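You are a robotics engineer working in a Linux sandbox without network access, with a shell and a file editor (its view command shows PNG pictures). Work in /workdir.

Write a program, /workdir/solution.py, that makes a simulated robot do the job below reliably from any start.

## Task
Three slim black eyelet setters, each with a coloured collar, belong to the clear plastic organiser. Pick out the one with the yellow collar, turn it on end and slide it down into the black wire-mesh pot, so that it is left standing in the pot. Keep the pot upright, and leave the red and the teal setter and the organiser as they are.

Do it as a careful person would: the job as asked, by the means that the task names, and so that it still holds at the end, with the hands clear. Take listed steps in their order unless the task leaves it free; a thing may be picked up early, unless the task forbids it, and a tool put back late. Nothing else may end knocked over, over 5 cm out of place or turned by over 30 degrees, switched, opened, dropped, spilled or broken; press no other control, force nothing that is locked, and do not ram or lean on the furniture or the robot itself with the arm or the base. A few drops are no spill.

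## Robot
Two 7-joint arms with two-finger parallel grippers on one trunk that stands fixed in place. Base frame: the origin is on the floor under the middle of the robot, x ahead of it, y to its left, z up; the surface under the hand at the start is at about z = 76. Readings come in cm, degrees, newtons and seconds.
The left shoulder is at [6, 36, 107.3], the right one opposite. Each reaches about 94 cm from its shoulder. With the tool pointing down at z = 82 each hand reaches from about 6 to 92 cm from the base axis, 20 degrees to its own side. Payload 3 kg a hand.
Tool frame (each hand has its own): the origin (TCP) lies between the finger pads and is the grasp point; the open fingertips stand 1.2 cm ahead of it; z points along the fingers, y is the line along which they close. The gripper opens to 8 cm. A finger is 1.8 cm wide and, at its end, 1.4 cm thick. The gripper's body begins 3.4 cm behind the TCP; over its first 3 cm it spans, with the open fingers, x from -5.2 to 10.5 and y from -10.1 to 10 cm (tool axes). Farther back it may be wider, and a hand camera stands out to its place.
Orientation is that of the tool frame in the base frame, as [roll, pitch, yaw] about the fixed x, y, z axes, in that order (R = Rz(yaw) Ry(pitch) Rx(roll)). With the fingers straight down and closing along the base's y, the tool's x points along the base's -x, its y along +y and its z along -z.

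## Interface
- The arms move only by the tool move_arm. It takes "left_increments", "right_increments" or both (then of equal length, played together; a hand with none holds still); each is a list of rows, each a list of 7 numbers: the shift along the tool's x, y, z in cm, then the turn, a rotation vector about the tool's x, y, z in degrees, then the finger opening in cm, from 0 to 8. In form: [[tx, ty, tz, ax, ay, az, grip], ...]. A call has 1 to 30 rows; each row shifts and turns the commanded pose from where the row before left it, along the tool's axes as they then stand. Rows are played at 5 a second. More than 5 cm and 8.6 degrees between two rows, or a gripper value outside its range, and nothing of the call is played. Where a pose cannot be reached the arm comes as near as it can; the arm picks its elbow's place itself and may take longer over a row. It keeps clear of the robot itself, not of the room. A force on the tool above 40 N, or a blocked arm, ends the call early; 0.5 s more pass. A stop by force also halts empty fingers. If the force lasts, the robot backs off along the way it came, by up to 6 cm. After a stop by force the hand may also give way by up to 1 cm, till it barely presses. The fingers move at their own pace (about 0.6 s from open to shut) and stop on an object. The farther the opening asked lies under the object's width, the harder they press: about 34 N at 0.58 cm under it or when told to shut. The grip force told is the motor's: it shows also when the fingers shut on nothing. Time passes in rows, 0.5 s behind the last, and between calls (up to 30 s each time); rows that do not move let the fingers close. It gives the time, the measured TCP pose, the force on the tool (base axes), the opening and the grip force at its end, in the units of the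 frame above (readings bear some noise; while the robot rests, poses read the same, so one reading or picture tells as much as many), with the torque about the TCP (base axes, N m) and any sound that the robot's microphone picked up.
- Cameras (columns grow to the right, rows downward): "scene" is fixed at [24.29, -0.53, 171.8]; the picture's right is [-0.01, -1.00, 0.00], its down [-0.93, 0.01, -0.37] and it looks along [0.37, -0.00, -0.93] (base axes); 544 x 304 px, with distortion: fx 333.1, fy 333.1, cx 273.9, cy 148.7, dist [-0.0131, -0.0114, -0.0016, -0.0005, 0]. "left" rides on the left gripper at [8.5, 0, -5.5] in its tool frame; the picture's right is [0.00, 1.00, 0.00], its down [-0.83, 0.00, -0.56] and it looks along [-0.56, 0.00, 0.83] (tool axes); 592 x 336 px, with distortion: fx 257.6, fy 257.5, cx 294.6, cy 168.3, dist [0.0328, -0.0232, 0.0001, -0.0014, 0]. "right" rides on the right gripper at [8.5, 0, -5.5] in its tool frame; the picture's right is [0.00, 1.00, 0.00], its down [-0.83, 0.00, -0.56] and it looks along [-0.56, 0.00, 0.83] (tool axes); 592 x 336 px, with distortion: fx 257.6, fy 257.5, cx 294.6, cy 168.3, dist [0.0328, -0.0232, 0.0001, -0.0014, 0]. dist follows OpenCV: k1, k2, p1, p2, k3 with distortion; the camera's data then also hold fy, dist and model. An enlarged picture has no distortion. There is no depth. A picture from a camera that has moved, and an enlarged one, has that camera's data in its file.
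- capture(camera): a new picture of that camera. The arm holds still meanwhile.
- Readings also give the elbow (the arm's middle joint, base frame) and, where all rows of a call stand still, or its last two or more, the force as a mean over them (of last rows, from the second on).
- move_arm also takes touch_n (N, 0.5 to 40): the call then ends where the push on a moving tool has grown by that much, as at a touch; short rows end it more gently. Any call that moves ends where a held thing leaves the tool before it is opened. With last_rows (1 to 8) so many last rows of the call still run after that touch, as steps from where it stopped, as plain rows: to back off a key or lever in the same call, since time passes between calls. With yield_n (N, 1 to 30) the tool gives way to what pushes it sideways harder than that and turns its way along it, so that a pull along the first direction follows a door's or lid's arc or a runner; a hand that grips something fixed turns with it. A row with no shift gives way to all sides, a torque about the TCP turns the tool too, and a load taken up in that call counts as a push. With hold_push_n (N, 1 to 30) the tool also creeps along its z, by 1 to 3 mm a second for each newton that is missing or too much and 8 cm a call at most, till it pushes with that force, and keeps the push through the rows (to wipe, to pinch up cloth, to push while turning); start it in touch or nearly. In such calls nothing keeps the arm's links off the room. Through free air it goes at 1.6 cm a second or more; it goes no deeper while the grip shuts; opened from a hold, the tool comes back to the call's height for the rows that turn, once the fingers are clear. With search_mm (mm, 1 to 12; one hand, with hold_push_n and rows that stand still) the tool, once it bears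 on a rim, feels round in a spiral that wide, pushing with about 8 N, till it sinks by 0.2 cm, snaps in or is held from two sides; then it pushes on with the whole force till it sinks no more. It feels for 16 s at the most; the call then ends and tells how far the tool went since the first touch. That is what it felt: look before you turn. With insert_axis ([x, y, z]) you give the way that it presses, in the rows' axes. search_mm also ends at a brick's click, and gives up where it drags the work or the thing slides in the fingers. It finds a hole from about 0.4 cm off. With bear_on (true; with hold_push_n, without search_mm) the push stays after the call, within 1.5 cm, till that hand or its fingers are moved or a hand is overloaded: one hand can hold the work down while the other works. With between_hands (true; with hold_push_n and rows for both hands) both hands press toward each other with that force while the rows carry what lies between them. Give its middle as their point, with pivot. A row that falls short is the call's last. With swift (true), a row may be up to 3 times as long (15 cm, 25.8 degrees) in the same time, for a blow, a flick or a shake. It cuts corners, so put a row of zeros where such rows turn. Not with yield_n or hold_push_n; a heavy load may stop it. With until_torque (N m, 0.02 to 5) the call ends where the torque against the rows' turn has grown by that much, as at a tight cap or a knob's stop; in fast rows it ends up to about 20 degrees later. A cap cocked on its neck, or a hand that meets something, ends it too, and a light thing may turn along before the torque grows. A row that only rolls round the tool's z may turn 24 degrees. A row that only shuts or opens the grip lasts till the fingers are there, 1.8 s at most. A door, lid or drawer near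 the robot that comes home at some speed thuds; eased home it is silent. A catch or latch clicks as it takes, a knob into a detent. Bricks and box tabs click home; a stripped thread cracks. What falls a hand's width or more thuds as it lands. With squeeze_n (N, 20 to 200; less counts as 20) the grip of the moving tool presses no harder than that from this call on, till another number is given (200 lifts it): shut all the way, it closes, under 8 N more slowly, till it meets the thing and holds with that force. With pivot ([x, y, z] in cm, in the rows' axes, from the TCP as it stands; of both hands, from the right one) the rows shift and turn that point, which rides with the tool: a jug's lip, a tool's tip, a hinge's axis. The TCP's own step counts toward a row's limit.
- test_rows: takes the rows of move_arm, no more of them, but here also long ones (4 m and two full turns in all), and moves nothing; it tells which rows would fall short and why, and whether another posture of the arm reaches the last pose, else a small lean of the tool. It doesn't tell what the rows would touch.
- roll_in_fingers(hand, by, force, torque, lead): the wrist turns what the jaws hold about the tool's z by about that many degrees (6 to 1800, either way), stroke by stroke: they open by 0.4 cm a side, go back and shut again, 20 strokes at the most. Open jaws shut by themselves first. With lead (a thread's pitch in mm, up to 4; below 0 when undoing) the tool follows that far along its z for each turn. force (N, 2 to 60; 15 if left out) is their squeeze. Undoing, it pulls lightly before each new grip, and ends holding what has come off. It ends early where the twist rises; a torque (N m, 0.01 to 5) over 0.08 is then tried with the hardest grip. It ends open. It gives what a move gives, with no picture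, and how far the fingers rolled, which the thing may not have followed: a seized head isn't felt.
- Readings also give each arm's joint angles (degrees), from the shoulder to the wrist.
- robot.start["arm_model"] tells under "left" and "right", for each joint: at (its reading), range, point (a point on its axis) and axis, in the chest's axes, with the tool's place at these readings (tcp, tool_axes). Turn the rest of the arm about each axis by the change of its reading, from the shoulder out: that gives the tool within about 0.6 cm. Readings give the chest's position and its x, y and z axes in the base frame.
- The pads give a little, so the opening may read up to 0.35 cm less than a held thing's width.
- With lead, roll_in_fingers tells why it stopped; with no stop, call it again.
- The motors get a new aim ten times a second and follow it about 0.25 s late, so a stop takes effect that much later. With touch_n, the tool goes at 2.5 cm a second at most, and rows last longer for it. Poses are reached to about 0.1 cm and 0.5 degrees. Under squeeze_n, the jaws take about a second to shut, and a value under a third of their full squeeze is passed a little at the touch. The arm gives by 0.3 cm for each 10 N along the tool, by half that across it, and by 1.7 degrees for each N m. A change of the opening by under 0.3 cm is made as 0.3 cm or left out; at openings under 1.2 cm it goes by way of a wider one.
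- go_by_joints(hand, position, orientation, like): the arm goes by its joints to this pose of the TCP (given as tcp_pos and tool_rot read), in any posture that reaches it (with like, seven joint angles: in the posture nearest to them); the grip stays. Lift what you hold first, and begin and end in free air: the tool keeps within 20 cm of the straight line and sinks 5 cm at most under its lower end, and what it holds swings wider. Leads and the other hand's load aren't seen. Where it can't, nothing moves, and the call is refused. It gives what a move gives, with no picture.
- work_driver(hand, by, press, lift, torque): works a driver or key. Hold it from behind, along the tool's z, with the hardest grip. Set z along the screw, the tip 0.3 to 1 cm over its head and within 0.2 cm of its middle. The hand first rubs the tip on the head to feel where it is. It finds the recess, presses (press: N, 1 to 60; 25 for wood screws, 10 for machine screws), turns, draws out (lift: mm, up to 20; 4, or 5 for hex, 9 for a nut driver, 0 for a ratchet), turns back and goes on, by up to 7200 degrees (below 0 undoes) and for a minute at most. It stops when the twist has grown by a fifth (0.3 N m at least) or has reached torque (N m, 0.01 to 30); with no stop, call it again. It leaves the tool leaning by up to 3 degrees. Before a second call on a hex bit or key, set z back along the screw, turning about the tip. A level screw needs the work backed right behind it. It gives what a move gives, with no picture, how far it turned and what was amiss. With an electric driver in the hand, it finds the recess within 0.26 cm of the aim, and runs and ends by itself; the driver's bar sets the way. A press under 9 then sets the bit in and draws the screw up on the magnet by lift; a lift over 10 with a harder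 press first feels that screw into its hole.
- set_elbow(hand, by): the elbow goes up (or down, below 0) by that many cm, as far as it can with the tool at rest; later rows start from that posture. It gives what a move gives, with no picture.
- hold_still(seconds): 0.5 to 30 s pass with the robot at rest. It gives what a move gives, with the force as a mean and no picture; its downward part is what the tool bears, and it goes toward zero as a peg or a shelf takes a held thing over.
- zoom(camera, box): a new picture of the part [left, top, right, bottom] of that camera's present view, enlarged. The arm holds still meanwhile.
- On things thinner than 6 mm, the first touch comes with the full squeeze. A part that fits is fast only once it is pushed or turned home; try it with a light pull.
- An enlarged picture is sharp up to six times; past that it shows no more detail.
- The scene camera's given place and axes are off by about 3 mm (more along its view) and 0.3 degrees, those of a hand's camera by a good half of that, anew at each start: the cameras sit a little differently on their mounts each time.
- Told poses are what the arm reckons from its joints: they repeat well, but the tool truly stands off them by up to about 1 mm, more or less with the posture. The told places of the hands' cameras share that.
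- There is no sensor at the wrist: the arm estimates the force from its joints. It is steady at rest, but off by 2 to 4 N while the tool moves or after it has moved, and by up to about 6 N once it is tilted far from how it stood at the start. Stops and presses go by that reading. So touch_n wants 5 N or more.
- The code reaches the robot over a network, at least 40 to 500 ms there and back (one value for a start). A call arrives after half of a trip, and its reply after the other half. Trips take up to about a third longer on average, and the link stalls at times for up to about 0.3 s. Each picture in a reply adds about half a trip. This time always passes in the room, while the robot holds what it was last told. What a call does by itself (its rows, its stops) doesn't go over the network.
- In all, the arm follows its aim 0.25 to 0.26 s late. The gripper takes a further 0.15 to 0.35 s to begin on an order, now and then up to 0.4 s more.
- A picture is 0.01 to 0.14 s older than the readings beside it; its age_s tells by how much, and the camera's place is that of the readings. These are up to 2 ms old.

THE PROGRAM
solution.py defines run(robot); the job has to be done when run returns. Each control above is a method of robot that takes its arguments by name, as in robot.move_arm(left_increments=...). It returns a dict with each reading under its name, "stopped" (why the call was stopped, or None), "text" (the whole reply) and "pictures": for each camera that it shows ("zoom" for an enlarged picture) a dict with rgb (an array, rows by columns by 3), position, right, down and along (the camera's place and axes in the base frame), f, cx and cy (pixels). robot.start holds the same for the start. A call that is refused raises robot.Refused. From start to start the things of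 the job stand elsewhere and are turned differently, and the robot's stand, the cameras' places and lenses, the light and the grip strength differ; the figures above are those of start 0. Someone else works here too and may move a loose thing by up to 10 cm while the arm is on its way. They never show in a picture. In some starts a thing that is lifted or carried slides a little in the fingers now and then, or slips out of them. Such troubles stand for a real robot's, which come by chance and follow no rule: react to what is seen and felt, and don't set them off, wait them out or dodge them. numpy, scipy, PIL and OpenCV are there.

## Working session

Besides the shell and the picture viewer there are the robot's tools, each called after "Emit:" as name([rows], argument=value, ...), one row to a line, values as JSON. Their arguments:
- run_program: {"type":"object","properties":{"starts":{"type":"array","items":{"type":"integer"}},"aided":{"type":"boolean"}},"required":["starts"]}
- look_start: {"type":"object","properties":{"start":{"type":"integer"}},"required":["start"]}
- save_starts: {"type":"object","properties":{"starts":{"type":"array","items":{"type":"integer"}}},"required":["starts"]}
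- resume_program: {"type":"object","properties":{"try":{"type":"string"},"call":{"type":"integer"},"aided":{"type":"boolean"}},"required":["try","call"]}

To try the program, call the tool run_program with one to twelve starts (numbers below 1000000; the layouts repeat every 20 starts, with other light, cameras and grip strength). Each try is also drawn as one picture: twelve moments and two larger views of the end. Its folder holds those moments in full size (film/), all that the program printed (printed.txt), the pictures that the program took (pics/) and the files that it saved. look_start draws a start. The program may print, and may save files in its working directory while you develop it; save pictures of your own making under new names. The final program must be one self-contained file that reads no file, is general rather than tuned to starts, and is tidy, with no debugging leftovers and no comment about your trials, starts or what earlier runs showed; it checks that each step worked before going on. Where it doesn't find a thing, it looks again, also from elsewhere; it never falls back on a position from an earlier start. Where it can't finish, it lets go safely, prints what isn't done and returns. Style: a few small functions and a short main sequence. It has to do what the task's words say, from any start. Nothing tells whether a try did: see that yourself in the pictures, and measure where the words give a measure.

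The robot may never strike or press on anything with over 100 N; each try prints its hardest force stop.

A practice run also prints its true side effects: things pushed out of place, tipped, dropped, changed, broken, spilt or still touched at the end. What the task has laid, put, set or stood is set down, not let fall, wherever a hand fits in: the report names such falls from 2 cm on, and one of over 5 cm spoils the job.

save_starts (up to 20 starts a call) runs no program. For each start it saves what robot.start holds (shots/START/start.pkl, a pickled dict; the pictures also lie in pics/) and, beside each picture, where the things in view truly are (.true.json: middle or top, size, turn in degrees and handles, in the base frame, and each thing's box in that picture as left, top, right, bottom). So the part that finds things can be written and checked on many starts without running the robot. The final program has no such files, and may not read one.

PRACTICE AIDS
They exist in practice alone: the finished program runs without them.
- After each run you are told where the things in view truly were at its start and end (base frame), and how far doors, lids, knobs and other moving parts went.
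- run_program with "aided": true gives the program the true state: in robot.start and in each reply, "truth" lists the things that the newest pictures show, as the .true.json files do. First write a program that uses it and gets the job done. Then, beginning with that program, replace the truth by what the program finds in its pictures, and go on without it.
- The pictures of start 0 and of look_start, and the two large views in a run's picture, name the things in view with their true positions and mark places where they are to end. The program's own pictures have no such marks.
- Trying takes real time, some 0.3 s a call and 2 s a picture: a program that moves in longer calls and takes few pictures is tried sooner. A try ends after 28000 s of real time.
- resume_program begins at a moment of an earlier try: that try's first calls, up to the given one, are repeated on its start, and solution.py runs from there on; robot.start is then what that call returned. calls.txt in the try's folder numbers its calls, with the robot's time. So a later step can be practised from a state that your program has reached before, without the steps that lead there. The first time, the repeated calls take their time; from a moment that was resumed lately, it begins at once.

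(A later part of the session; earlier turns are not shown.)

View /workdir/v/scenes0.png

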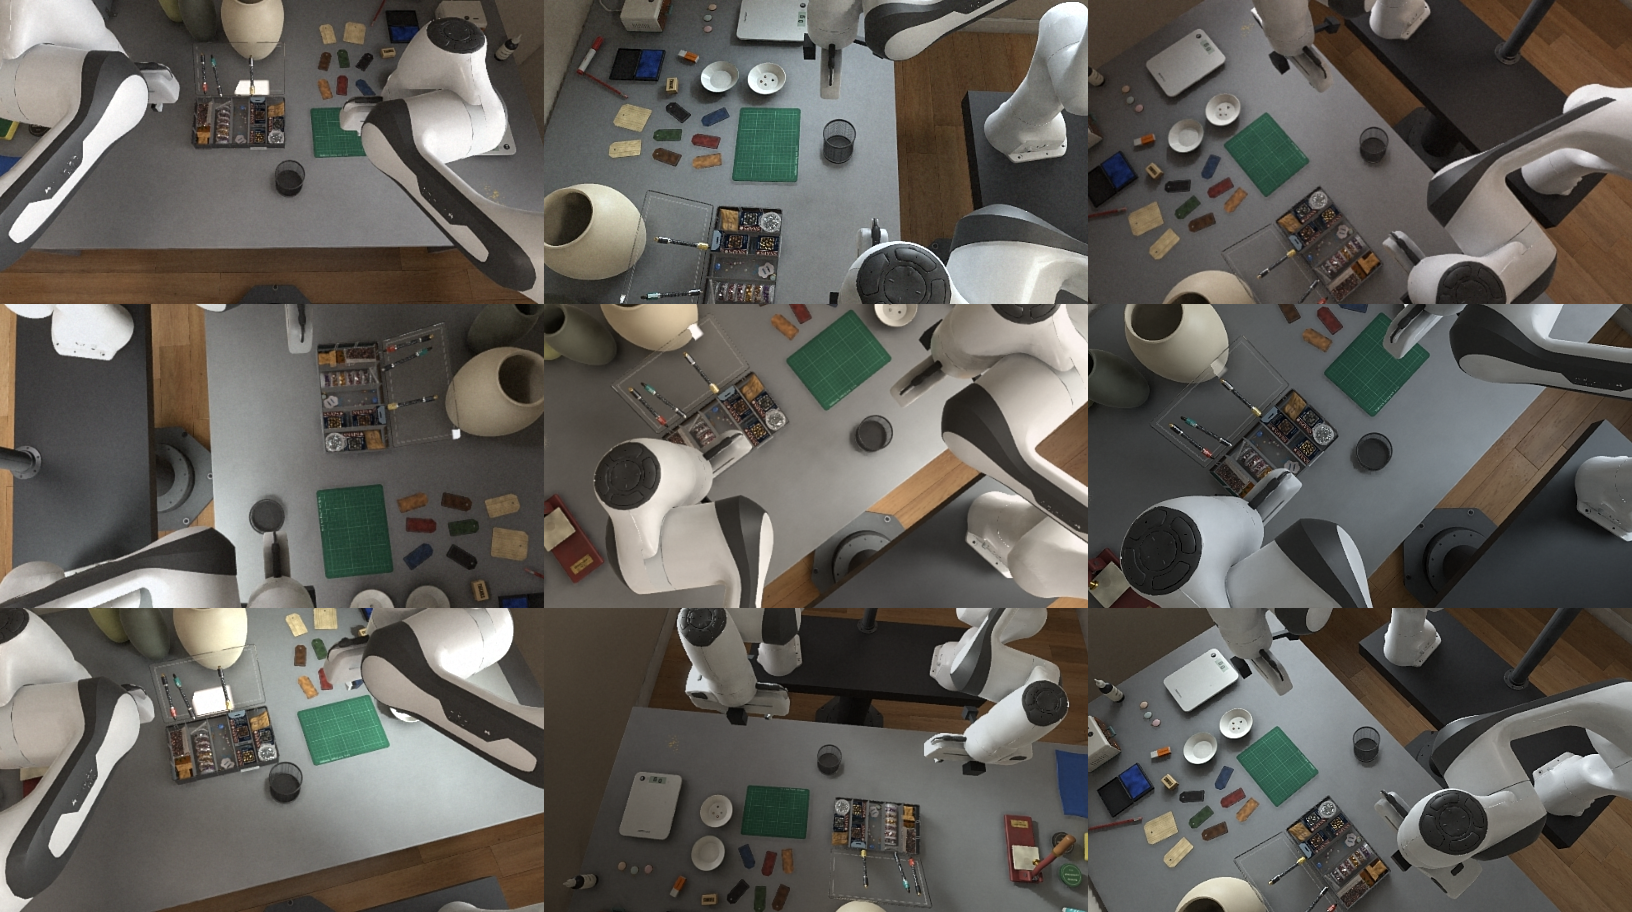

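View /workdir/v/scenes1.png

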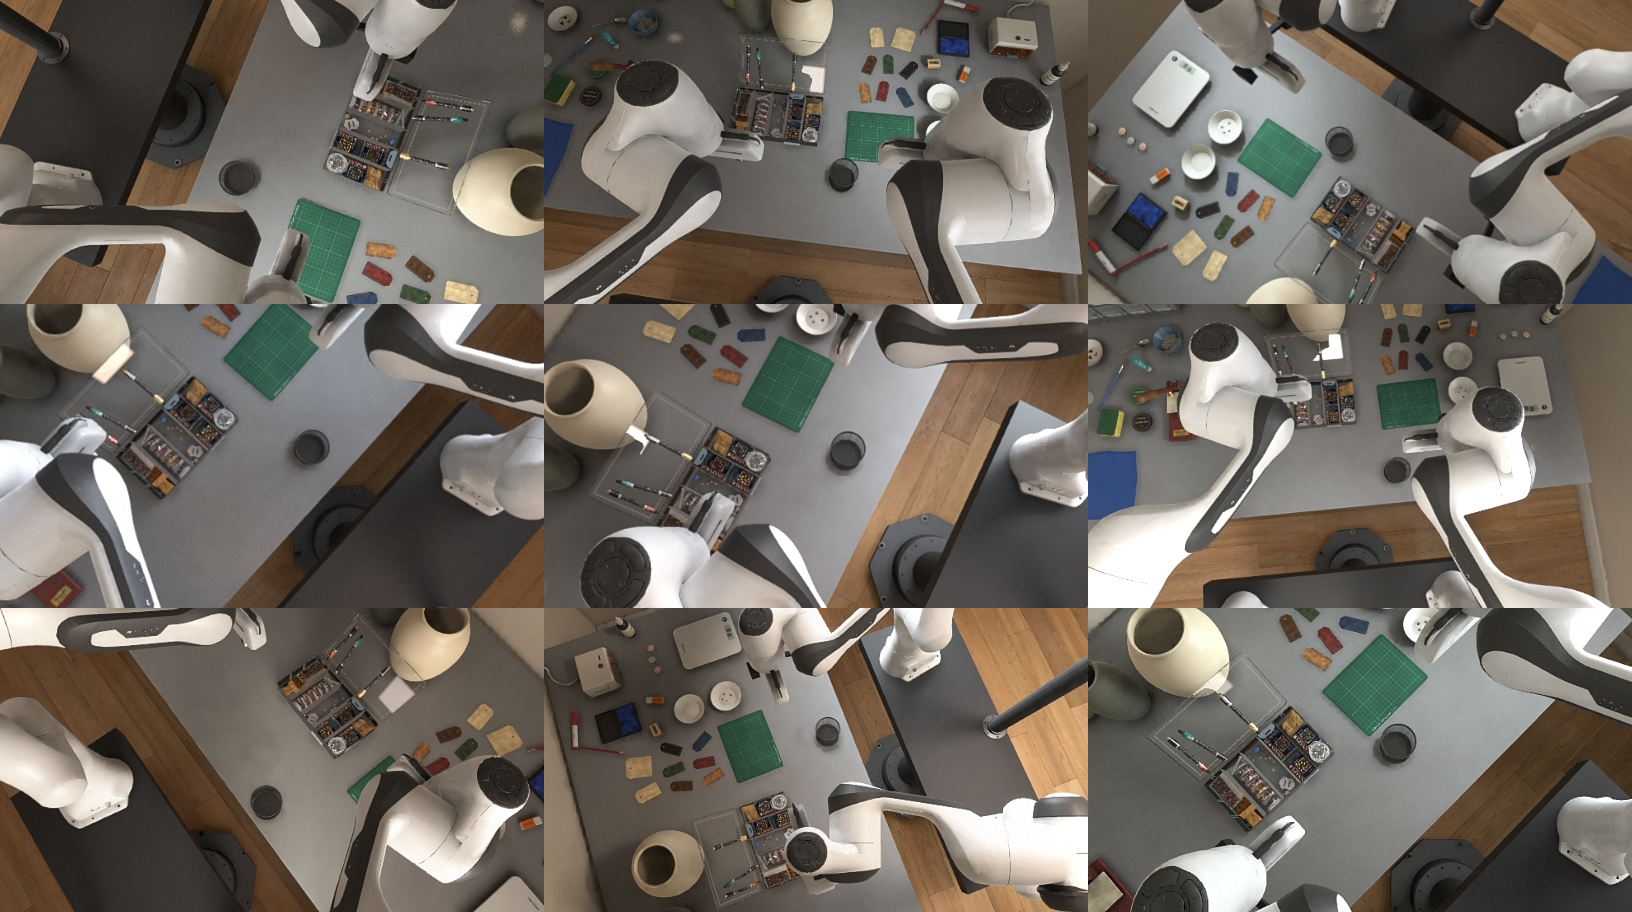

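```bash
cd /workdir; python3 - <<'E'
import json,pickle,cv2,numpy as np
A={}
for i in range(20):
    T={}
    for c in ['scene','left','right']:
        for t in json.load(open(f'shots/{i}/pics/000_{c}.true.json'))['things']: T[t['name']]=t
    y=np.array(T['yellow eyelet setter']['centre'])-[81.5,6.2,84]
    for n,t in T.items():
        if n not in A:
            t=dict(t); t['centre']=np.round(np.array(t['centre'])-y,1).tolist(); t.pop('box',None); A[n]=(i,t)
for n,t in A.items(): print(t)
E
cat > solution.py <<'E'
import numpy as np, cv2, json
from scipy.spatial.transform import Rotation as Rot
def pose(r,h):
    return np.array(r[h+'_tcp_pos']), Rot.from_euler('xyz',r[h+'_tool_rot'],degrees=True)
def go(robot,r,h,p,R,g=8):
    p0,R0=pose(r,h)
    rv=(R0.inv()*R).as_rotvec()
    n=int(max(1,np.ceil(np.linalg.norm(p-p0)/3),np.ceil(np.degrees(np.linalg.norm(rv))/6)))
    rows=[]
    for i in range(n):
        Ri=R0*Rot.from_rotvec(rv*i/n)
        rows.append([*Ri.inv().apply((p-p0)/n),*np.degrees(rv/n),g])
    r=robot.move_arm(**{h+'_increments':[[float(x) for x in q] for q in rows]})
    print(r['text'], list(r['pictures']))
    return r
def proj(pic,P):
    d=np.array(P)-pic['position']
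    return pic['cx']+pic['f']*d@pic['right']/(d@pic['along']),pic['cy']+pic['f']*d@pic['down']/(d@pic['along'])
def run(robot):
    r=robot.start
    print(json.dumps(r['truth'])[:300])
    S=np.array([81.5,6.2,84.0]); Pot=np.array([51.1,-4.7,80.9])
    for p,e in [((72,6.2,102),(180,0,180)),((74,6.2,95),(180,20,180)),((76,16,100),(180,20,140)),((56,4,106),(180,-20,180))]:
        r=go(robot,r,'left',np.array(p,float),Rot.from_euler('xyz',e,degrees=True))
        c=robot.capture(camera='left'); pic=c['pictures']['left']
        u,v=proj(pic,S if p[0]>60 else Pot)
        print(u,v)
        try:
            z=robot.zoom(camera='left',box=[int(max(0,u-110)),int(max(0,v-65)),int(min(592,u+110)),int(min(336,v+65))])
            print(z['text'],{k:(v if k!='rgb' else v.shape) for k,v in z['pictures']['zoom'].items()})
        except robot.Refused as e: print(e)
    pic=r['pictures'].get('right',robot.start['pictures']['right'])
    u,v=proj(pic,S)
    z=robot.zoom(camera='right',box=[int(max(0,u-110)),int(max(0,v-65)),int(min(592,u+110)),int(min(336,v+65))])
E
```

```text
(0, {'name': 'yellow eyelet setter', 'centre': [81.5, 6.2, 84.0], 'size': [1.4, 1.4, 9.3], 'yaw': -90.0, 'tilt': 57, 'foot_top_z': [80.9, 87.1]})
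(0, {'name': 'tool pot', 'centre': [51.1, -4.7, 80.9], 'size': [8.0, 8.0, 9.8], 'yaw': -84.0, 'tilt': 0, 'foot_top_z': [76.0, 85.8]})
(0, {'name': 'setting mat', 'centre': [68.0, -23.5, 76.1], 'size': [21.8, 16.8, 0.3], 'yaw': -89.0, 'tilt': 0, 'foot_top_z': [76.0, 76.3]})
(0, {'name': 'eyelet pot lid', 'centre': [64.9, -1.1, 78.8], 'size': [4.8, 5.4, 0.5], 'yaw': -90.0, 'tilt': 0, 'foot_top_z': [78.6, 79.1]})
(0, {'name': 'torn envelope', 'centre': [64.7, 21.0, 78.2], 'size': [4.4, 4.7, 0.9], 'yaw': -90.0, 'tilt': 0, 'foot_top_z': [77.7, 78.6]})
(0, {'name': 'green button', 'centre': [64.9, 23.2, 77.4], 'size': [1.0, 1.0, 0.3], 'yaw': -70.0, 'tilt': 0, 'foot_top_z': [77.2, 77.5]})
(0, {'name': 'gem jar lid', 'centre': [62.9, 15.3, 78.2], 'size': [3.9, 3.9, 1.0], 'yaw': -90.0, 'tilt': 90, 'foot_top_z': [76.2, 80.1]})
(0, {'name': 'maroon button', 'centre': [66.0, 23.1, 77.4], 'size': [1.1, 1.1, 0.5], 'yaw': -70.0, 'tilt': 0, 'foot_top_z': [77.2, 77.7]})
(0, {'name': 'purple gem jar', 'centre': [64.2, 15.3, 78.2], 'size': [3.9, 3.9, 2.3], 'yaw': -90.0, 'tilt': 90, 'foot_top_z': [76.2, 80.1]})
(0, {'name': 'eyelet pot', 'centre': [64.7, -1.1, 77.5], 'size': [4.5, 4.5, 2.7], 'yaw': -90.0, 'tilt': 0, 'foot_top_z': [76.2, 78.9]})
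(0, {'name': 'brad box', 'centre': [65.0, 21.2, 76.7], 'size': [5.0, 5.1, 1.0], 'yaw': -90.0, 'tilt': 0, 'foot_top_z': [76.2, 77.2]})
(0, {'name': 'topaz gem jar', 'centre': [66.2, 15.3, 78.2], 'size': [3.9, 3.9, 2.3], 'yaw': -90.0, 'tilt': 90, 'foot_top_z': [76.2, 80.1]})
(0, {'name': 'amber gem jar', 'centre': [68.2, 15.3, 78.2], 'size': [3.9, 3.9, 2.3], 'yaw': -90.0, 'tilt': 90, 'foot_top_z': [76.2, 80.1]})
(0, {'name': 'eyelet dish', 'centre': [70.0, -43.0, 77.2], 'size': [11.0, 11.0, 2.4], 'yaw': -90.0, 'tilt': 0, 'foot_top_z': [76.0, 78.4]})
(0, {'name': 'red eyelet setter', 'centre': [82.4, 20.8, 84.2], 'size': [1.4, 1.4, 9.4], 'yaw': -90.0, 'tilt': 54, 'foot_top_z': [80.9, 87.5]})
(0, {'name': 'pewter flower snap box', 'centre': [70.5, -1.2, 77.3], 'size': [4.8, 7.0, 2.2], 'yaw': -90.0, 'tilt': 0, 'foot_top_z': [76.2, 78.3]})
(1, {'name': 'letter charm', 'centre': [63.3, 11.6, 76.3], 'size': [1.9, 1.9, 0.3], 'yaw': -90.0, 'tilt': 0, 'foot_top_z': [76.2, 76.5]})
(1, {'name': 'ribbon slide', 'centre': [65.7, 9.8, 76.3], 'size': [3.6, 4.9, 0.2], 'yaw': -90.0, 'tilt': 0, 'foot_top_z': [76.2, 76.4]})
(2, {'name': 'red setter grip', 'centre': [86.0, 20.9, 86.8], 'handles': [[87.3, 20.9, 87.7]], 'moves': 'slides', 'axis': [0.81, 0.01, 0.59], 'now': -0.0, 'shut_open': [0.0, 4.0]})
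(2, {'name': 'teal setter grip', 'centre': [80.5, 16.5, 83.3], 'handles': [[79.3, 16.2, 82.5]], 'moves': 'slides', 'axis': [-0.82, -0.19, -0.54], 'now': -0.0, 'shut_open': [0.0, 4.0]})
(2, {'name': 'seed bead bag', 'centre': [73.4, 21.2, 78.8], 'size': [5.0, 8.3, 3.0], 'yaw': -90.0, 'tilt': 3, 'foot_top_z': [77.1, 80.6]})
(2, {'name': 'teal eyelet setter', 'centre': [84.3, 17.3, 85.8], 'size': [1.4, 1.4, 9.6], 'yaw': 99.0, 'tilt': 123, 'foot_top_z': [82.6, 89.1]})
(2, {'name': 'mauve gem jar', 'centre': [70.2, 15.3, 78.2], 'size': [3.9, 3.9, 2.3], 'yaw': -90.0, 'tilt': 90, 'foot_top_z': [76.2, 80.1]})
(2, {'name': 'leaf charm packet', 'centre': [72.5, 21.1, 76.8], 'size': [5.0, 9.7, 1.2], 'yaw': -90.0, 'tilt': 0, 'foot_top_z': [76.2, 77.4]})
(3, {'name': 'bead organiser', 'centre': [70.1, 10.0, 78.7], 'size': [28.0, 16.4, 5.4], 'yaw': -90.0, 'tilt': 0, 'foot_top_z': [76.0, 81.4]})
(3, {'name': 'rose gem jar', 'centre': [72.2, 15.3, 78.2], 'size': [3.9, 3.9, 2.3], 'yaw': -90.0, 'tilt': 90, 'foot_top_z': [76.2, 80.1]})
(6, {'name': 'brass button', 'centre': [63.6, 22.5, 77.4], 'size': [1.2, 1.2, 0.5], 'yaw': -70.0, 'tilt': 0, 'foot_top_z': [77.2, 77.7]})
(6, {'name': 'black button', 'centre': [67.1, 23.1, 77.3], 'size': [1.1, 1.1, 0.3], 'yaw': -70.0, 'tilt': 0, 'foot_top_z': [77.2, 77.5]})
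(9, {'name': 'grey button', 'centre': [64.1, 23.4, 77.3], 'size': [0.7, 0.7, 0.2], 'yaw': -70.0, 'tilt': 0, 'foot_top_z': [77.2, 77.4]})
(10, {'name': 'gold star snap box', 'centre': [65.7, 4.5, 77.3], 'size': [4.8, 6.7, 2.2], 'yaw': -91.0, 'tilt': 0, 'foot_top_z': [76.2, 78.3]})
(12, {'name': 'organiser lid', 'centre': [85.1, 9.9, 85.4], 'handles': [[86.3, 9.9, 90.3]], 'moves': 'turns', 'axis': [0.0, 1.0, 0.0], 'pivot': [73.0, 10.0, 81.3], 'now': 144.1, 'shut_open': [0.0, 144.0]})
(12, {'name': 'yellow setter grip', 'centre': [85.2, 6.3, 86.5], 'handles': [[81.5, 6.3, 87.3]], 'moves': 'slides', 'axis': [0.84, 0.01, 0.55], 'now': -0.0, 'shut_open': [0.0, 4.0]})
(19, {'name': 'navy gem jar', 'centre': [74.2, 15.3, 78.2], 'size': [3.9, 3.9, 2.3], 'yaw': -90.0, 'tilt': 90, 'foot_top_z': [76.2, 80.1]})
```

Emit:
run_program(starts=[0], aided=true)

```text
start 0: the program ran to its end; ended at 13 s after 13 calls; force stops 0; side effects: none; picture: runs/002_start0/film.png
truly, at the start (base frame, cm): yellow eyelet setter middle [81.5, 6.2, 84.0], turned -90.0 degrees; tool pot middle [51.1, -4.7, 80.9], turned -84.0 degrees; setting mat middle [68.0, -23.5, 76.1], turned -89.0 degrees; eyelet pot lid middle [64.9, -1.1, 78.8], turned -90.0 degrees; torn envelope middle [64.7, 21.0, 78.2], turned -90.0 degrees; green button middle [64.9, 23.2, 77.4], turned -70.0 degrees; gem jar lid middle [62.9, 15.3, 78.2], turned -90.0 degrees; maroon button middle [66.0, 23.1, 77.4], turned -70.0 degrees; purple gem jar middle [64.2, 15.3, 78.2], turned -90.0 degrees; eyelet pot middle [64.7, -1.1, 77.5], turned -90.0 degrees; brad box middle [65.0, 21.2, 76.7], turned -90.0 degrees; topaz gem jar middle [66.2, 15.3, 78.2], turned -90.0 degrees; amber gem jar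 middle [68.2, 15.3, 78.2], turned -90.0 degrees; eyelet dish middle [70.0, -43.0, 77.2], turned -90.0 degrees; red eyelet setter middle [82.4, 20.8, 84.2], turned -90.0 degrees; pewter flower snap box middle [70.5, -1.2, 77.3], turned -90.0 degrees
truly, at the end (base frame, cm): yellow eyelet setter middle [81.5, 6.2, 84.0], turned -90.0 degrees; tool pot middle [51.1, -4.7, 80.9], turned -84.0 degrees; eyelet pot lid middle [64.9, -1.1, 78.8], turned -90.0 degrees; gold star snap box middle [65.7, 4.5, 77.3], turned -91.0 degrees; eyelet pot middle [64.7, -1.1, 77.5], turned -90.0 degrees; gem jar lid middle [62.9, 15.3, 78.2], turned -90.0 degrees; purple gem jar middle [64.2, 15.3, 78.2], turned -90.0 degrees; ribbon slide middle [65.7, 9.8, 76.3], turned -90.0 degrees; topaz gem jar middle [66.2, 15.3, 78.2], turned -90.0 degrees; bead organiser middle [70.1, 10.0, 78.7], turned -90.0 degrees; pewter flower snap box middle [70.5, -1.2, 77.3], turned -90.0 degrees; amber gem jar middle [68.2, 15.3, 78.2], turned -90.0 degrees; bronze flower snap box middle [73.3, 4.5, 77.3], turned -90.0 degrees; mauve gem jar middle [70.2, 15.3, 78.2], turned -90.0 degrees; black star snap box middle [76.3, 4.5, 79.0], turned -90.0 degrees; torn envelope middle [64.7, 21.0, 78.2], turned -90.0 degrees
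truly, parts that move: yellow setter grip slides from 0 (shut) to 40 (open) mm: -0 at the start, -0 to -0 on the way, -0 at the end; organiser lid turns from 0 (shut) to 144 (open) degrees: 144.1 at the start, 144.1 to 144.1 on the way, 144.1 at the end; teal setter grip slides from 0 (shut) to 40 (open) mm: -0 at the start, -0 to -0 on the way, -0 at the end; red setter grip slides from 0 (shut) to 40 (open) mm: -0 at the start, -0 to -0 on the way, -0 at the end
737046024
2.58 times; it has an f, cx and cy of its own {'position': array([64.09,  6.22, 97.2 ]), 'right': array([ 0.    ,  1.    , -0.0023]), 'down': array([0.5866, 0.0018, 0.8099]), 'along': array([ 0.8099, -0.0014, -0.5866]), 'f': 664.3, 'cx': 296.9, 'cy': 183.5, 'age_s': 0.014, 'rgb': (335, 592, 3)}
time_s: 8.0
left_tcp_pos: [76.0, 15.85, 100.01]
left_tool_rot: [179.7, 20.1, 139.8]
left_ft_force: [-1.7, 0.4, 0.6]
left_moment: [-0.05, -0.11, -0.11]
left_grip_width: 8.01
left_grip_force: 0.1
left_joint angles: [-5.9, 29.0, 23.8, 97.6, -4.3, 37.3, -23.7]
left_elbow: [28.09, 34.9, 131.29]
right_tcp_pos: [52.41, -22.95, 110.65]
right_tool_rot: [-180.0, -0.1, -180.0]
right_ft_force: [1.8, -0.5, -0.8]
right_moment: [0.03, 0.19, 0.0]
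right_grip_width: 8.01
right_grip_force: 0.1
right_joint angles: [8.0, -12.8, 7.2, 127.5, 1.8, 65.3, 14.3]
right_elbow: [6.8, -34.81, 139.9]
left joints allow a turn about the tool's z of: [210.0, -160.0]
chest position: [-0.0, -0.02, 107.32]
chest axes: [[1.0, 0.0, 0.0], [0.0, 1.0, 0.0001], [0.0, -0.0001, 1.0]] []
257.42462075559683 140.4614434317337
2.58 times; it has an f, cx and cy of its own {'position': array([ 68.44,  22.16, 102.17]), 'right': array([0.6421, 0.7666, 0.0038]), 'down': array([ 0.4454, -0.3771,  0.8121]), 'along': array([ 0.624 , -0.5198, -0.5836]), 'f': 665.6, 'cx': 391.2, 'cy': 239.8, 'age_s': 0.031, 'rgb': (335, 592, 3)}
time_s: 11.4
left_tcp_pos: [55.99, 3.99, 106.13]
left_tool_rot: [179.9, -19.8, -179.9]
left_ft_force: [-1.3, 1.8, 0.1]
left_moment: [-0.21, -0.25, -0.1]
left_grip_width: 8.01
left_grip_force: 0.1
left_joint angles: [10.8, 20.5, 21.9, 92.0, 3.0, 85.7, 32.0]
left_elbow: [23.3, 29.61, 134.21]
right_tcp_pos: [52.4, -22.93, 110.66]
right_tool_rot: [-180.0, -0.1, -180.0]
right_ft_force: [1.5, 0.0, -0.2]
right_moment: [-0.1, 0.17, -0.1]
right_grip_width: 8.01
right_grip_force: 0.0
right_joint angles: [8.0, -12.8, 7.2, 127.5, 1.7, 65.4, 14.3]
right_elbow: [6.8, -34.81, 139.9]
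left joints allow a turn about the tool's z of: [280.0, -90.0]
chest position: [-0.02, -0.0, 107.32]
chest axes: [[1.0, 0.0, 0.0001], [0.0, 1.0, -0.0001], [-0.0001, 0.0001, 1.0]] []
226.56098541286906 112.11718642401061
2.59 times; it has an f, cx and cy of its own {'position': array([ 49.93,   3.92, 114.08]), 'right': array([ 0.0012,  1.    , -0.0011]), 'down': array([ 9.689e-01, -8.000e-04,  2.476e-01]), 'along': array([ 0.2476, -0.0014, -0.9689]), 'f': 666.5, 'cx': 470.4, 'cy': 312.0, 'age_s': 0.022, 'rgb': (335, 592, 3)}
```

```bash
cd /workdir; ls runs/002_start0 runs/002_start0/*/; cat runs/002_start0/calls.txt; cd runs/002_start0/pics; python3 - <<'E'
import cv2,glob,numpy as np
fs=sorted(f for f in glob.glob('*.png') if not f.startswith('000'))
print(fs)
ims=[cv2.resize(cv2.imread(f),(592,336)) for f in fs]
while len(ims)%3: ims.append(ims[0]*0)
cv2.imwrite('/workdir/v/a.png',np.vstack([np.hstack(ims[i:i+3]) for i in range(0,len(ims),3)]))
E
```

```text
runs/002_start0:
calls.txt
film
film.png
pics
printed.txt
solution.py

runs/002_start0/film/:
00_0s.png
01_0s.png
02_5s.png
03_5s.png
04_5s.png
05_5s.png
06_11s.png
07_11s.png
08_11s.png
09_11s.png
10_13s.png
11_13s.png

runs/002_start0/pics/:
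000_left.json
000_left.png
000_right.json
000_right.png
000_scene.json
000_scene.png
002_left.json
002_left.png
003_zoom.json
003_zoom.png
006_left.json
006_left.png
007_zoom.json
007_zoom.png
009_left.json
009_left.png
010_zoom.json
010_zoom.png
013_left.json
013_left.png
014_zoom.json
014_zoom.png
015_zoom.json
015_zoom.png
1 2.9 s move_arm
2 3.2 s capture
3 3.5 s zoom
4 5.2 s move_arm
5 5.4 s capture
6 5.7 s zoom
7 8.0 s move_arm
8 8.2 s capture
9 8.6 s zoom
10 11.4 s move_arm
11 11.7 s capture
12 12.1 s zoom
13 12.4 s zoom
['002_left.png', '003_zoom.png', '006_left.png', '007_zoom.png', '009_left.png', '010_zoom.png', '013_left.png', '014_zoom.png', '015_zoom.png']
```

View /workdir/v/a.png

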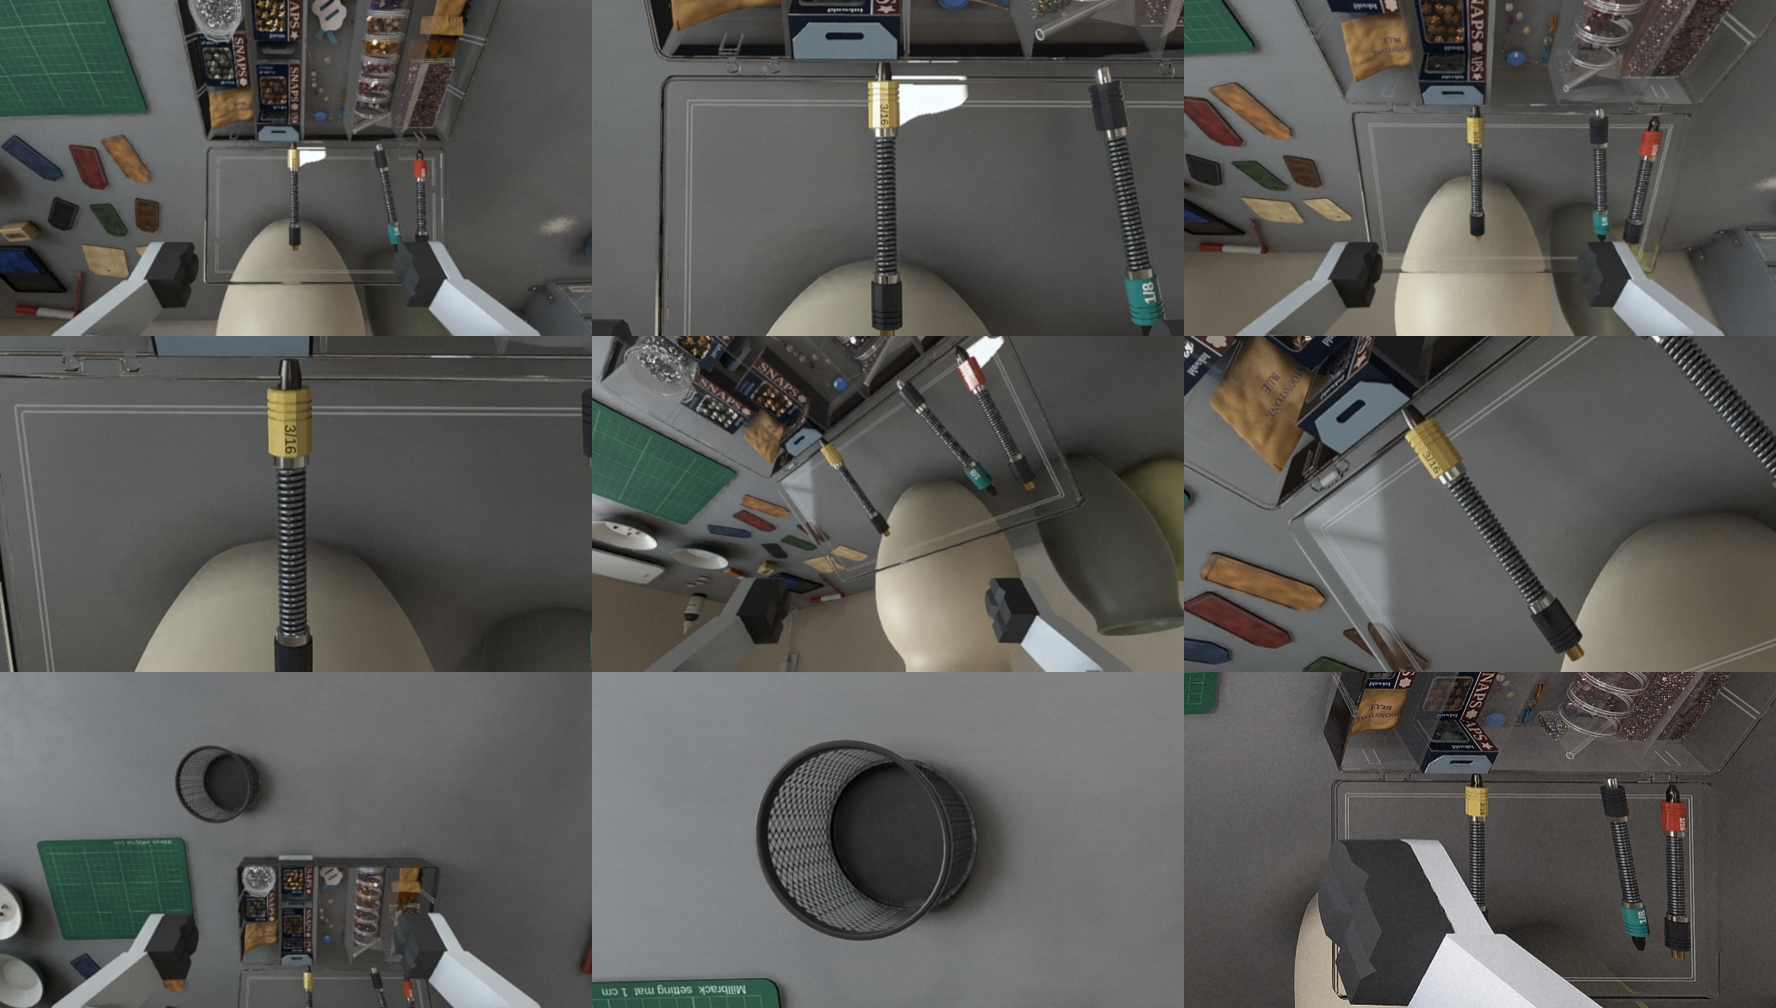

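View /workdir/runs/002_start0/film.png

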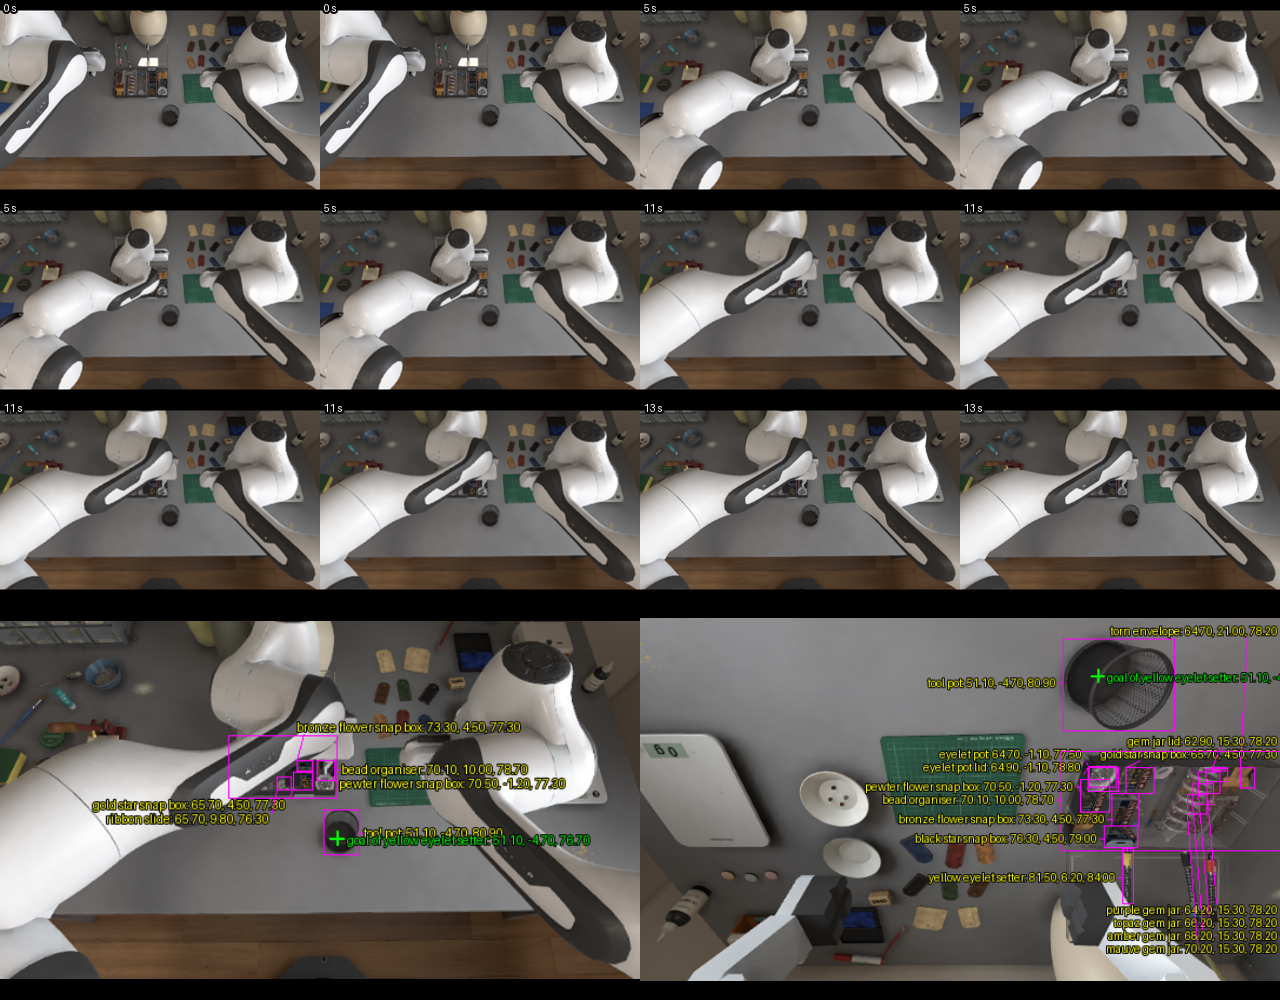

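```bash
cd /workdir; cat > solution.py <<'E'
import numpy as np, cv2, json
from scipy.spatial.transform import Rotation as Rot
def unit(v): v=np.array(v,float); return v/np.linalg.norm(v)
def frame(z,x):
    z=unit(z); x=unit(x-z*np.dot(x,z)); return Rot.from_matrix(np.column_stack([x,np.cross(z,x),z]))
class B:
    def __init__(s,robot): s.robot=robot; s.r=robot.start; s.g={'left':8,'right':8}
    def pose(s,h): return np.array(s.r[h+'_tcp_pos']), Rot.from_euler('xyz',s.r[h+'_tool_rot'],degrees=True)
    def go(s,step=3,g={},opt={},**goals):
        s.g.update(g); n=1
        for h,(p,R) in goals.items():
            p0,R0=s.pose(h); n=int(max(n,np.ceil(np.linalg.norm(p-p0)/step),np.ceil(np.degrees((R0.inv()*R).magnitude())/6)))
        a={}
        for h,(p,R) in goals.items():
            p0,R0=s.pose(h); rv=(R0.inv()*R).as_rotvec()
            a[h+'_increments']=[[float(x) for x in [*(R0*Rot.from_rotvec(rv*i/n)).inv().apply((p-p0)/n),*np.degrees(rv/n),s.g[h]]] for i in range(n)]
        t=s.robot.test_rows(**a); print('TEST',t['text'][:300])
        s.r=s.robot.move_arm(**a,**opt)
        for h,(p,R) in goals.items():
            p0,R0=s.pose(h); print(h,s.r['time_s'],'err',np.round(p0-p,2),round(np.degrees((R0.inv()*R).magnitude()),1),'F',s.r[h+'_ft_force'],'w',s.r[h+'_grip_width'],s.r[h+'_grip_force'],s.r[h+'_joint angles'],s.r['stopped'])
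    def grip(s,h,w,**o):
        s.g[h]=w; s.r=s.robot.move_arm(**{h+'_increments':[[0,0,0,0,0,0,w]]*2},**o); print('grip',h,s.r[h+'_grip_width'],s.r[h+'_grip_force'],s.r['left_ft_force'],s.r['right_ft_force'],s.r['stopped'])
    def shot(s,c):
        r=s.robot.capture(camera=c)
        for t in r.get('truth',{}).get('things',[]) if isinstance(r.get('truth'),dict) else r.get('truth',[]):
            if 'yellow' in t['name'] or t['name']=='tool pot': print('   ',t)
def run(robot):
    b=B(robot)
    T=robot.start['truth']; T=T['things'] if isinstance(T,dict) else T
    T={t['name']:t for t in T}
    ax=unit([.84,.01,.55]); tip=np.array(T['yellow eyelet setter']['centre'])-4.65*ax; pot=np.array(T['tool pot']['centre'])
    R=frame([.55,0,-.84],-ax); z=R.apply([0,0,1]); gp=tip+4.2*ax-0.7*z
    b.go(left=(gp-10*z,R),g={'left':3.5}); b.shot('left')
    b.go(left=(gp-3*z,R),step=1.5); b.shot('left')
    b.go(left=(gp,R),step=.5,opt=dict(touch_n=6)); b.shot('left')
    b.grip('left',0); b.shot('left'); b.shot('right')
    b.go(left=(gp-8*z+[0,0,4],R),step=1.5); b.shot('left')
    H=np.array([55,4,98.]); d=unit([0,1,-1.]); RL=frame([0,-1,-1.],d); RR=frame(d,np.array([-1.,0,0]))
    b.go(left=(H,RL)); b.shot('left')
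    A=H+0.7*RL.apply([0,0,1])
    b.go(right=(A-12*d,RR),g={'right':3.0}); b.shot('right'); b.shot('left'); b.shot('scene')
    b.go(right=(A-4.8*d,RR),step=1); b.shot('right'); b.shot('left'); b.shot('scene')
    b.grip('right',0); b.shot('right')
    b.grip('left',4)
    b.go(left=(H-8*RL.apply([0,0,1]),RL),step=2); b.shot('right'); b.shot('left')
    RD=frame([0,0,-1.],np.array([-1.,0,0]))
    b.go(left=(np.array([50,30,105.]),RL))
    b.go(right=(np.array([pot[0],pot[1],98]),RD)); b.shot('right'); b.shot('left')
    b.go(right=(np.array([pot[0],pot[1],88]),RD),step=1.5); b.shot('right')
    b.go(right=(np.array([pot[0],pot[1],84.5]),RD),step=.25,opt=dict(touch_n=5)); b.shot('right'); b.shot('left')
    b.grip('right',2.2); b.shot('right')
    b.go(right=(np.array([pot[0],pot[1],98]),RD),step=1); b.shot('right'); b.shot('left');b.shot('scene')
E
cat > sheet.py <<'E'
import cv2,glob,numpy as np,sys,os
d=sys.argv[1]; a=int(sys.argv[2]) if len(sys.argv)>2 else 0; b=int(sys.argv[3]) if len(sys.argv)>3 else 999
fs=sorted(f for f in glob.glob(d+'/pics/*.png') if not os.path.basename(f).startswith('000'))
print(len(fs)); fs=fs[a:b]
ims=[]
for f in fs:
    im=cv2.resize(cv2.imread(f),(592,336)); cv2.putText(im,os.path.basename(f),(5,15),0,.5,(0,255,0),1); ims.append(im)
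while len(ims)%3: ims.append(ims[0]*0)
cv2.imwrite('/workdir/v/a.png',np.vstack([np.hstack(ims[i:i+3]) for i in range(0,len(ims),3)]))
E
```

```text
(no output)
```

Emit:
run_program(starts=[0], aided=true)

```text
start 0: the program ran to its end; ended at 52 s after 55 calls; force stops 0; side effects: none; picture: runs/003_start0/film.png
truly, at the start (base frame, cm): yellow eyelet setter middle [81.5, 6.2, 84.0], turned -90.0 degrees; tool pot middle [51.1, -4.7, 80.9], turned -84.0 degrees; setting mat middle [68.0, -23.5, 76.1], turned -89.0 degrees; eyelet pot lid middle [64.9, -1.1, 78.8], turned -90.0 degrees; torn envelope middle [64.7, 21.0, 78.2], turned -90.0 degrees; green button middle [64.9, 23.2, 77.4], turned -70.0 degrees; gem jar lid middle [62.9, 15.3, 78.2], turned -90.0 degrees; maroon button middle [66.0, 23.1, 77.4], turned -70.0 degrees; purple gem jar middle [64.2, 15.3, 78.2], turned -90.0 degrees; eyelet pot middle [64.7, -1.1, 77.5], turned -90.0 degrees; brad box middle [65.0, 21.2, 76.7], turned -90.0 degrees; topaz gem jar middle [66.2, 15.3, 78.2], turned -90.0 degrees; amber gem jar middle [68.2, 15.3, 78.2], turned -90.0 degrees; eyelet dish middle [70.0, -43.0, 77.2], turned -90.0 degrees; red eyelet setter middle [82.4, 20.8, 84.2], turned -90.0 degrees; pewter flower snap box middle [70.5, -1.2, 77.3], turned -90.0 degrees
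truly, at the end (base frame, cm): yellow eyelet setter middle [52.5, -4.3, 80.9], turned 179.0 degrees; tool pot middle [51.2, -4.7, 80.9], turned -84.0 degrees; yellow setter grip middle [53.7, -3.9, 85.2], slid to -0.0 (shut 0.0, open 4.0); eyelet pot lid middle [64.9, -1.1, 78.8], turned -90.0 degrees; eyelet pot middle [64.6, -1.1, 77.5], turned -90.0 degrees; gold star snap box middle [65.6, 4.5, 77.3], turned -91.0 degrees; pewter flower snap box middle [70.4, -1.2, 77.3], turned -90.0 degrees; ribbon slide middle [65.6, 9.8, 76.3], turned -90.0 degrees; gem jar lid middle [62.9, 15.3, 78.2], turned -90.0 degrees; bronze flower snap box middle [73.3, 4.5, 77.3], turned -90.0 degrees; purple gem jar middle [64.2, 15.3, 78.2], turned -90.0 degrees; bead organiser middle [70.0, 10.0, 78.7], turned -90.0 degrees; torn envelope middle [64.7, 21.0, 78.2], turned -90.0 degrees; moonstone envelope middle [74.8, -1.0, 77.7], turned -90.0 degrees; topaz gem jar middle [66.2, 15.3, 78.2], turned -90.0 degrees; maroon button middle [66.0, 23.2, 77.4], turned -70.0 degrees
truly, parts that move: yellow setter grip slides from 0 (shut) to 40 (open) mm: -0 at the start, -0 to 0.3 on the way, -0 at the end; organiser lid turns from 0 (shut) to 144 (open) degrees: 144.1 at the start, 144.1 to 144.5 on the way, 144.5 at the end; teal setter grip slides from 0 (shut) to 40 (open) mm: -0 at the start, -0 to -0 on the way, -0 at the end; red setter grip slides from 0 (shut) to 40 (open) mm: -0 at the start, -0 to -0 on the way, -0 at the end
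': 'yellow eyelet setter', 'centre': [51.2, -4.7, 81.1], 'size': [1.4, 1.4, 9.3], 'yaw': 180.0, 'tilt': 1, 'foot_top_z': [76.4, 85.7]}
    {'name': 'tool pot', 'centre': [51.1, -4.7, 80.9], 'size': [8.0, 8.0, 9.8], 'yaw': -84.0, 'tilt': 0, 'foot_top_z': [76.0, 85.8]}
    {'name': 'yellow setter grip', 'centre': [51.3, -4.6, 85.5], 'handles': [[51.3, -4.6, 87.0]], 'moves': 'slides', 'axis': [0.01, 0.01, 1.0], 'now': -0.0, 'shut_open': [0.0, 4.0]}
grip right 2.16 0.1 [-1.3, -1.0, 2.1] [1.5, 0.4, -0.4] None
    {'name': 'yellow eyelet setter', 'centre': [51.3, -4.5, 81.1], 'size': [1.4, 1.4, 9.3], 'yaw': 180.0, 'tilt': 4, 'foot_top_z': [76.4, 85.8]}
    {'name': 'tool pot', 'centre': [51.1, -4.7, 80.9], 'size': [8.0, 8.0, 9.8], 'yaw': -84.0, 'tilt': 0, 'foot_top_z': [76.0, 85.8]}
    {'name': 'yellow setter grip', 'centre': [51.5, -4.2, 85.5], 'handles': [[51.6, -4.2, 87.0]], 'moves': 'slides', 'axis': [0.04, 0.05, 1.0], 'now': -0.0, 'shut_open': [0.0, 4.0]}
TEST every row is in reach
right 50.9 err [-0.01 -0.1   0.05] 0.3 F [-0.3, 1.5, -1.1] w 2.16 0.1 [28.6, 6.5, 6.1, 124.6, -0.7, 49.2, 35.1] None
    {'name': 'yellow eyelet setter', 'centre': [52.5, -4.3, 80.9], 'size': [1.4, 1.4, 9.3], 'yaw': 179.0, 'tilt': 17, 'foot_top_z': [76.2, 85.6]}
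    {'name': 'tool pot', 'centre': [51.2, -4.7, 80.9], 'size': [8.0, 8.0, 9.8], 'yaw': -84.0, 'tilt': 0, 'foot_top_z': [76.0, 85.8]}
    {'name': 'yellow setter grip', 'centre': [53.7, -3.9, 85.2], 'handles': [[54.1, -3.8, 86.7]], 'moves': 'slides', 'axis': [0.28, 0.09, 0.96], 'now': -0.0, 'shut_open': [0.0, 4.0]}
    {'name': 'yellow eyelet setter', 'centre': [52.5, -4.3, 80.9], 'size': [1.4, 1.4, 9.3], 'yaw': 179.0, 'tilt': 17, 'foot_top_z': [76.2, 85.6]}
    {'name': 'tool pot', 'centre': [51.2, -4.7, 80.9], 'size': [8.0, 8.0, 9.8], 'yaw': -84.0, 'tilt': 0, 'foot_top_z': [76.0, 85.8]}
    {'name': 'yellow setter grip', 'centre': [53.7, -3.9, 85.2], 'handles': [[54.1, -3.8, 86.7]], 'moves': 'slides', 'axis': [0.28, 0.09, 0.96], 'now': -0.0, 'shut_open': [0.0, 4.0]}
    {'name': 'yellow eyelet setter', 'centre': [52.5, -4.3, 80.9], 'size': [1.4, 1.4, 9.3], 'yaw': 179.0, 'tilt': 17, 'foot_top_z': [76.2, 85.6]}
    {'name': 'tool pot', 'centre': [51.2, -4.7, 80.9], 'size': [8.0, 8.0, 9.8], 'yaw': -84.0, 'tilt': 0, 'foot_top_z': [76.0, 85.8]}
    {'name': 'yellow setter grip', 'centre': [53.7, -3.9, 85.2], 'handles': [[54.1, -3.8, 86.7]], 'moves': 'slides', 'axis': [0.28, 0.09, 0.96], 'now': -0.0, 'shut_open': [0.0, 4.0]}
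```

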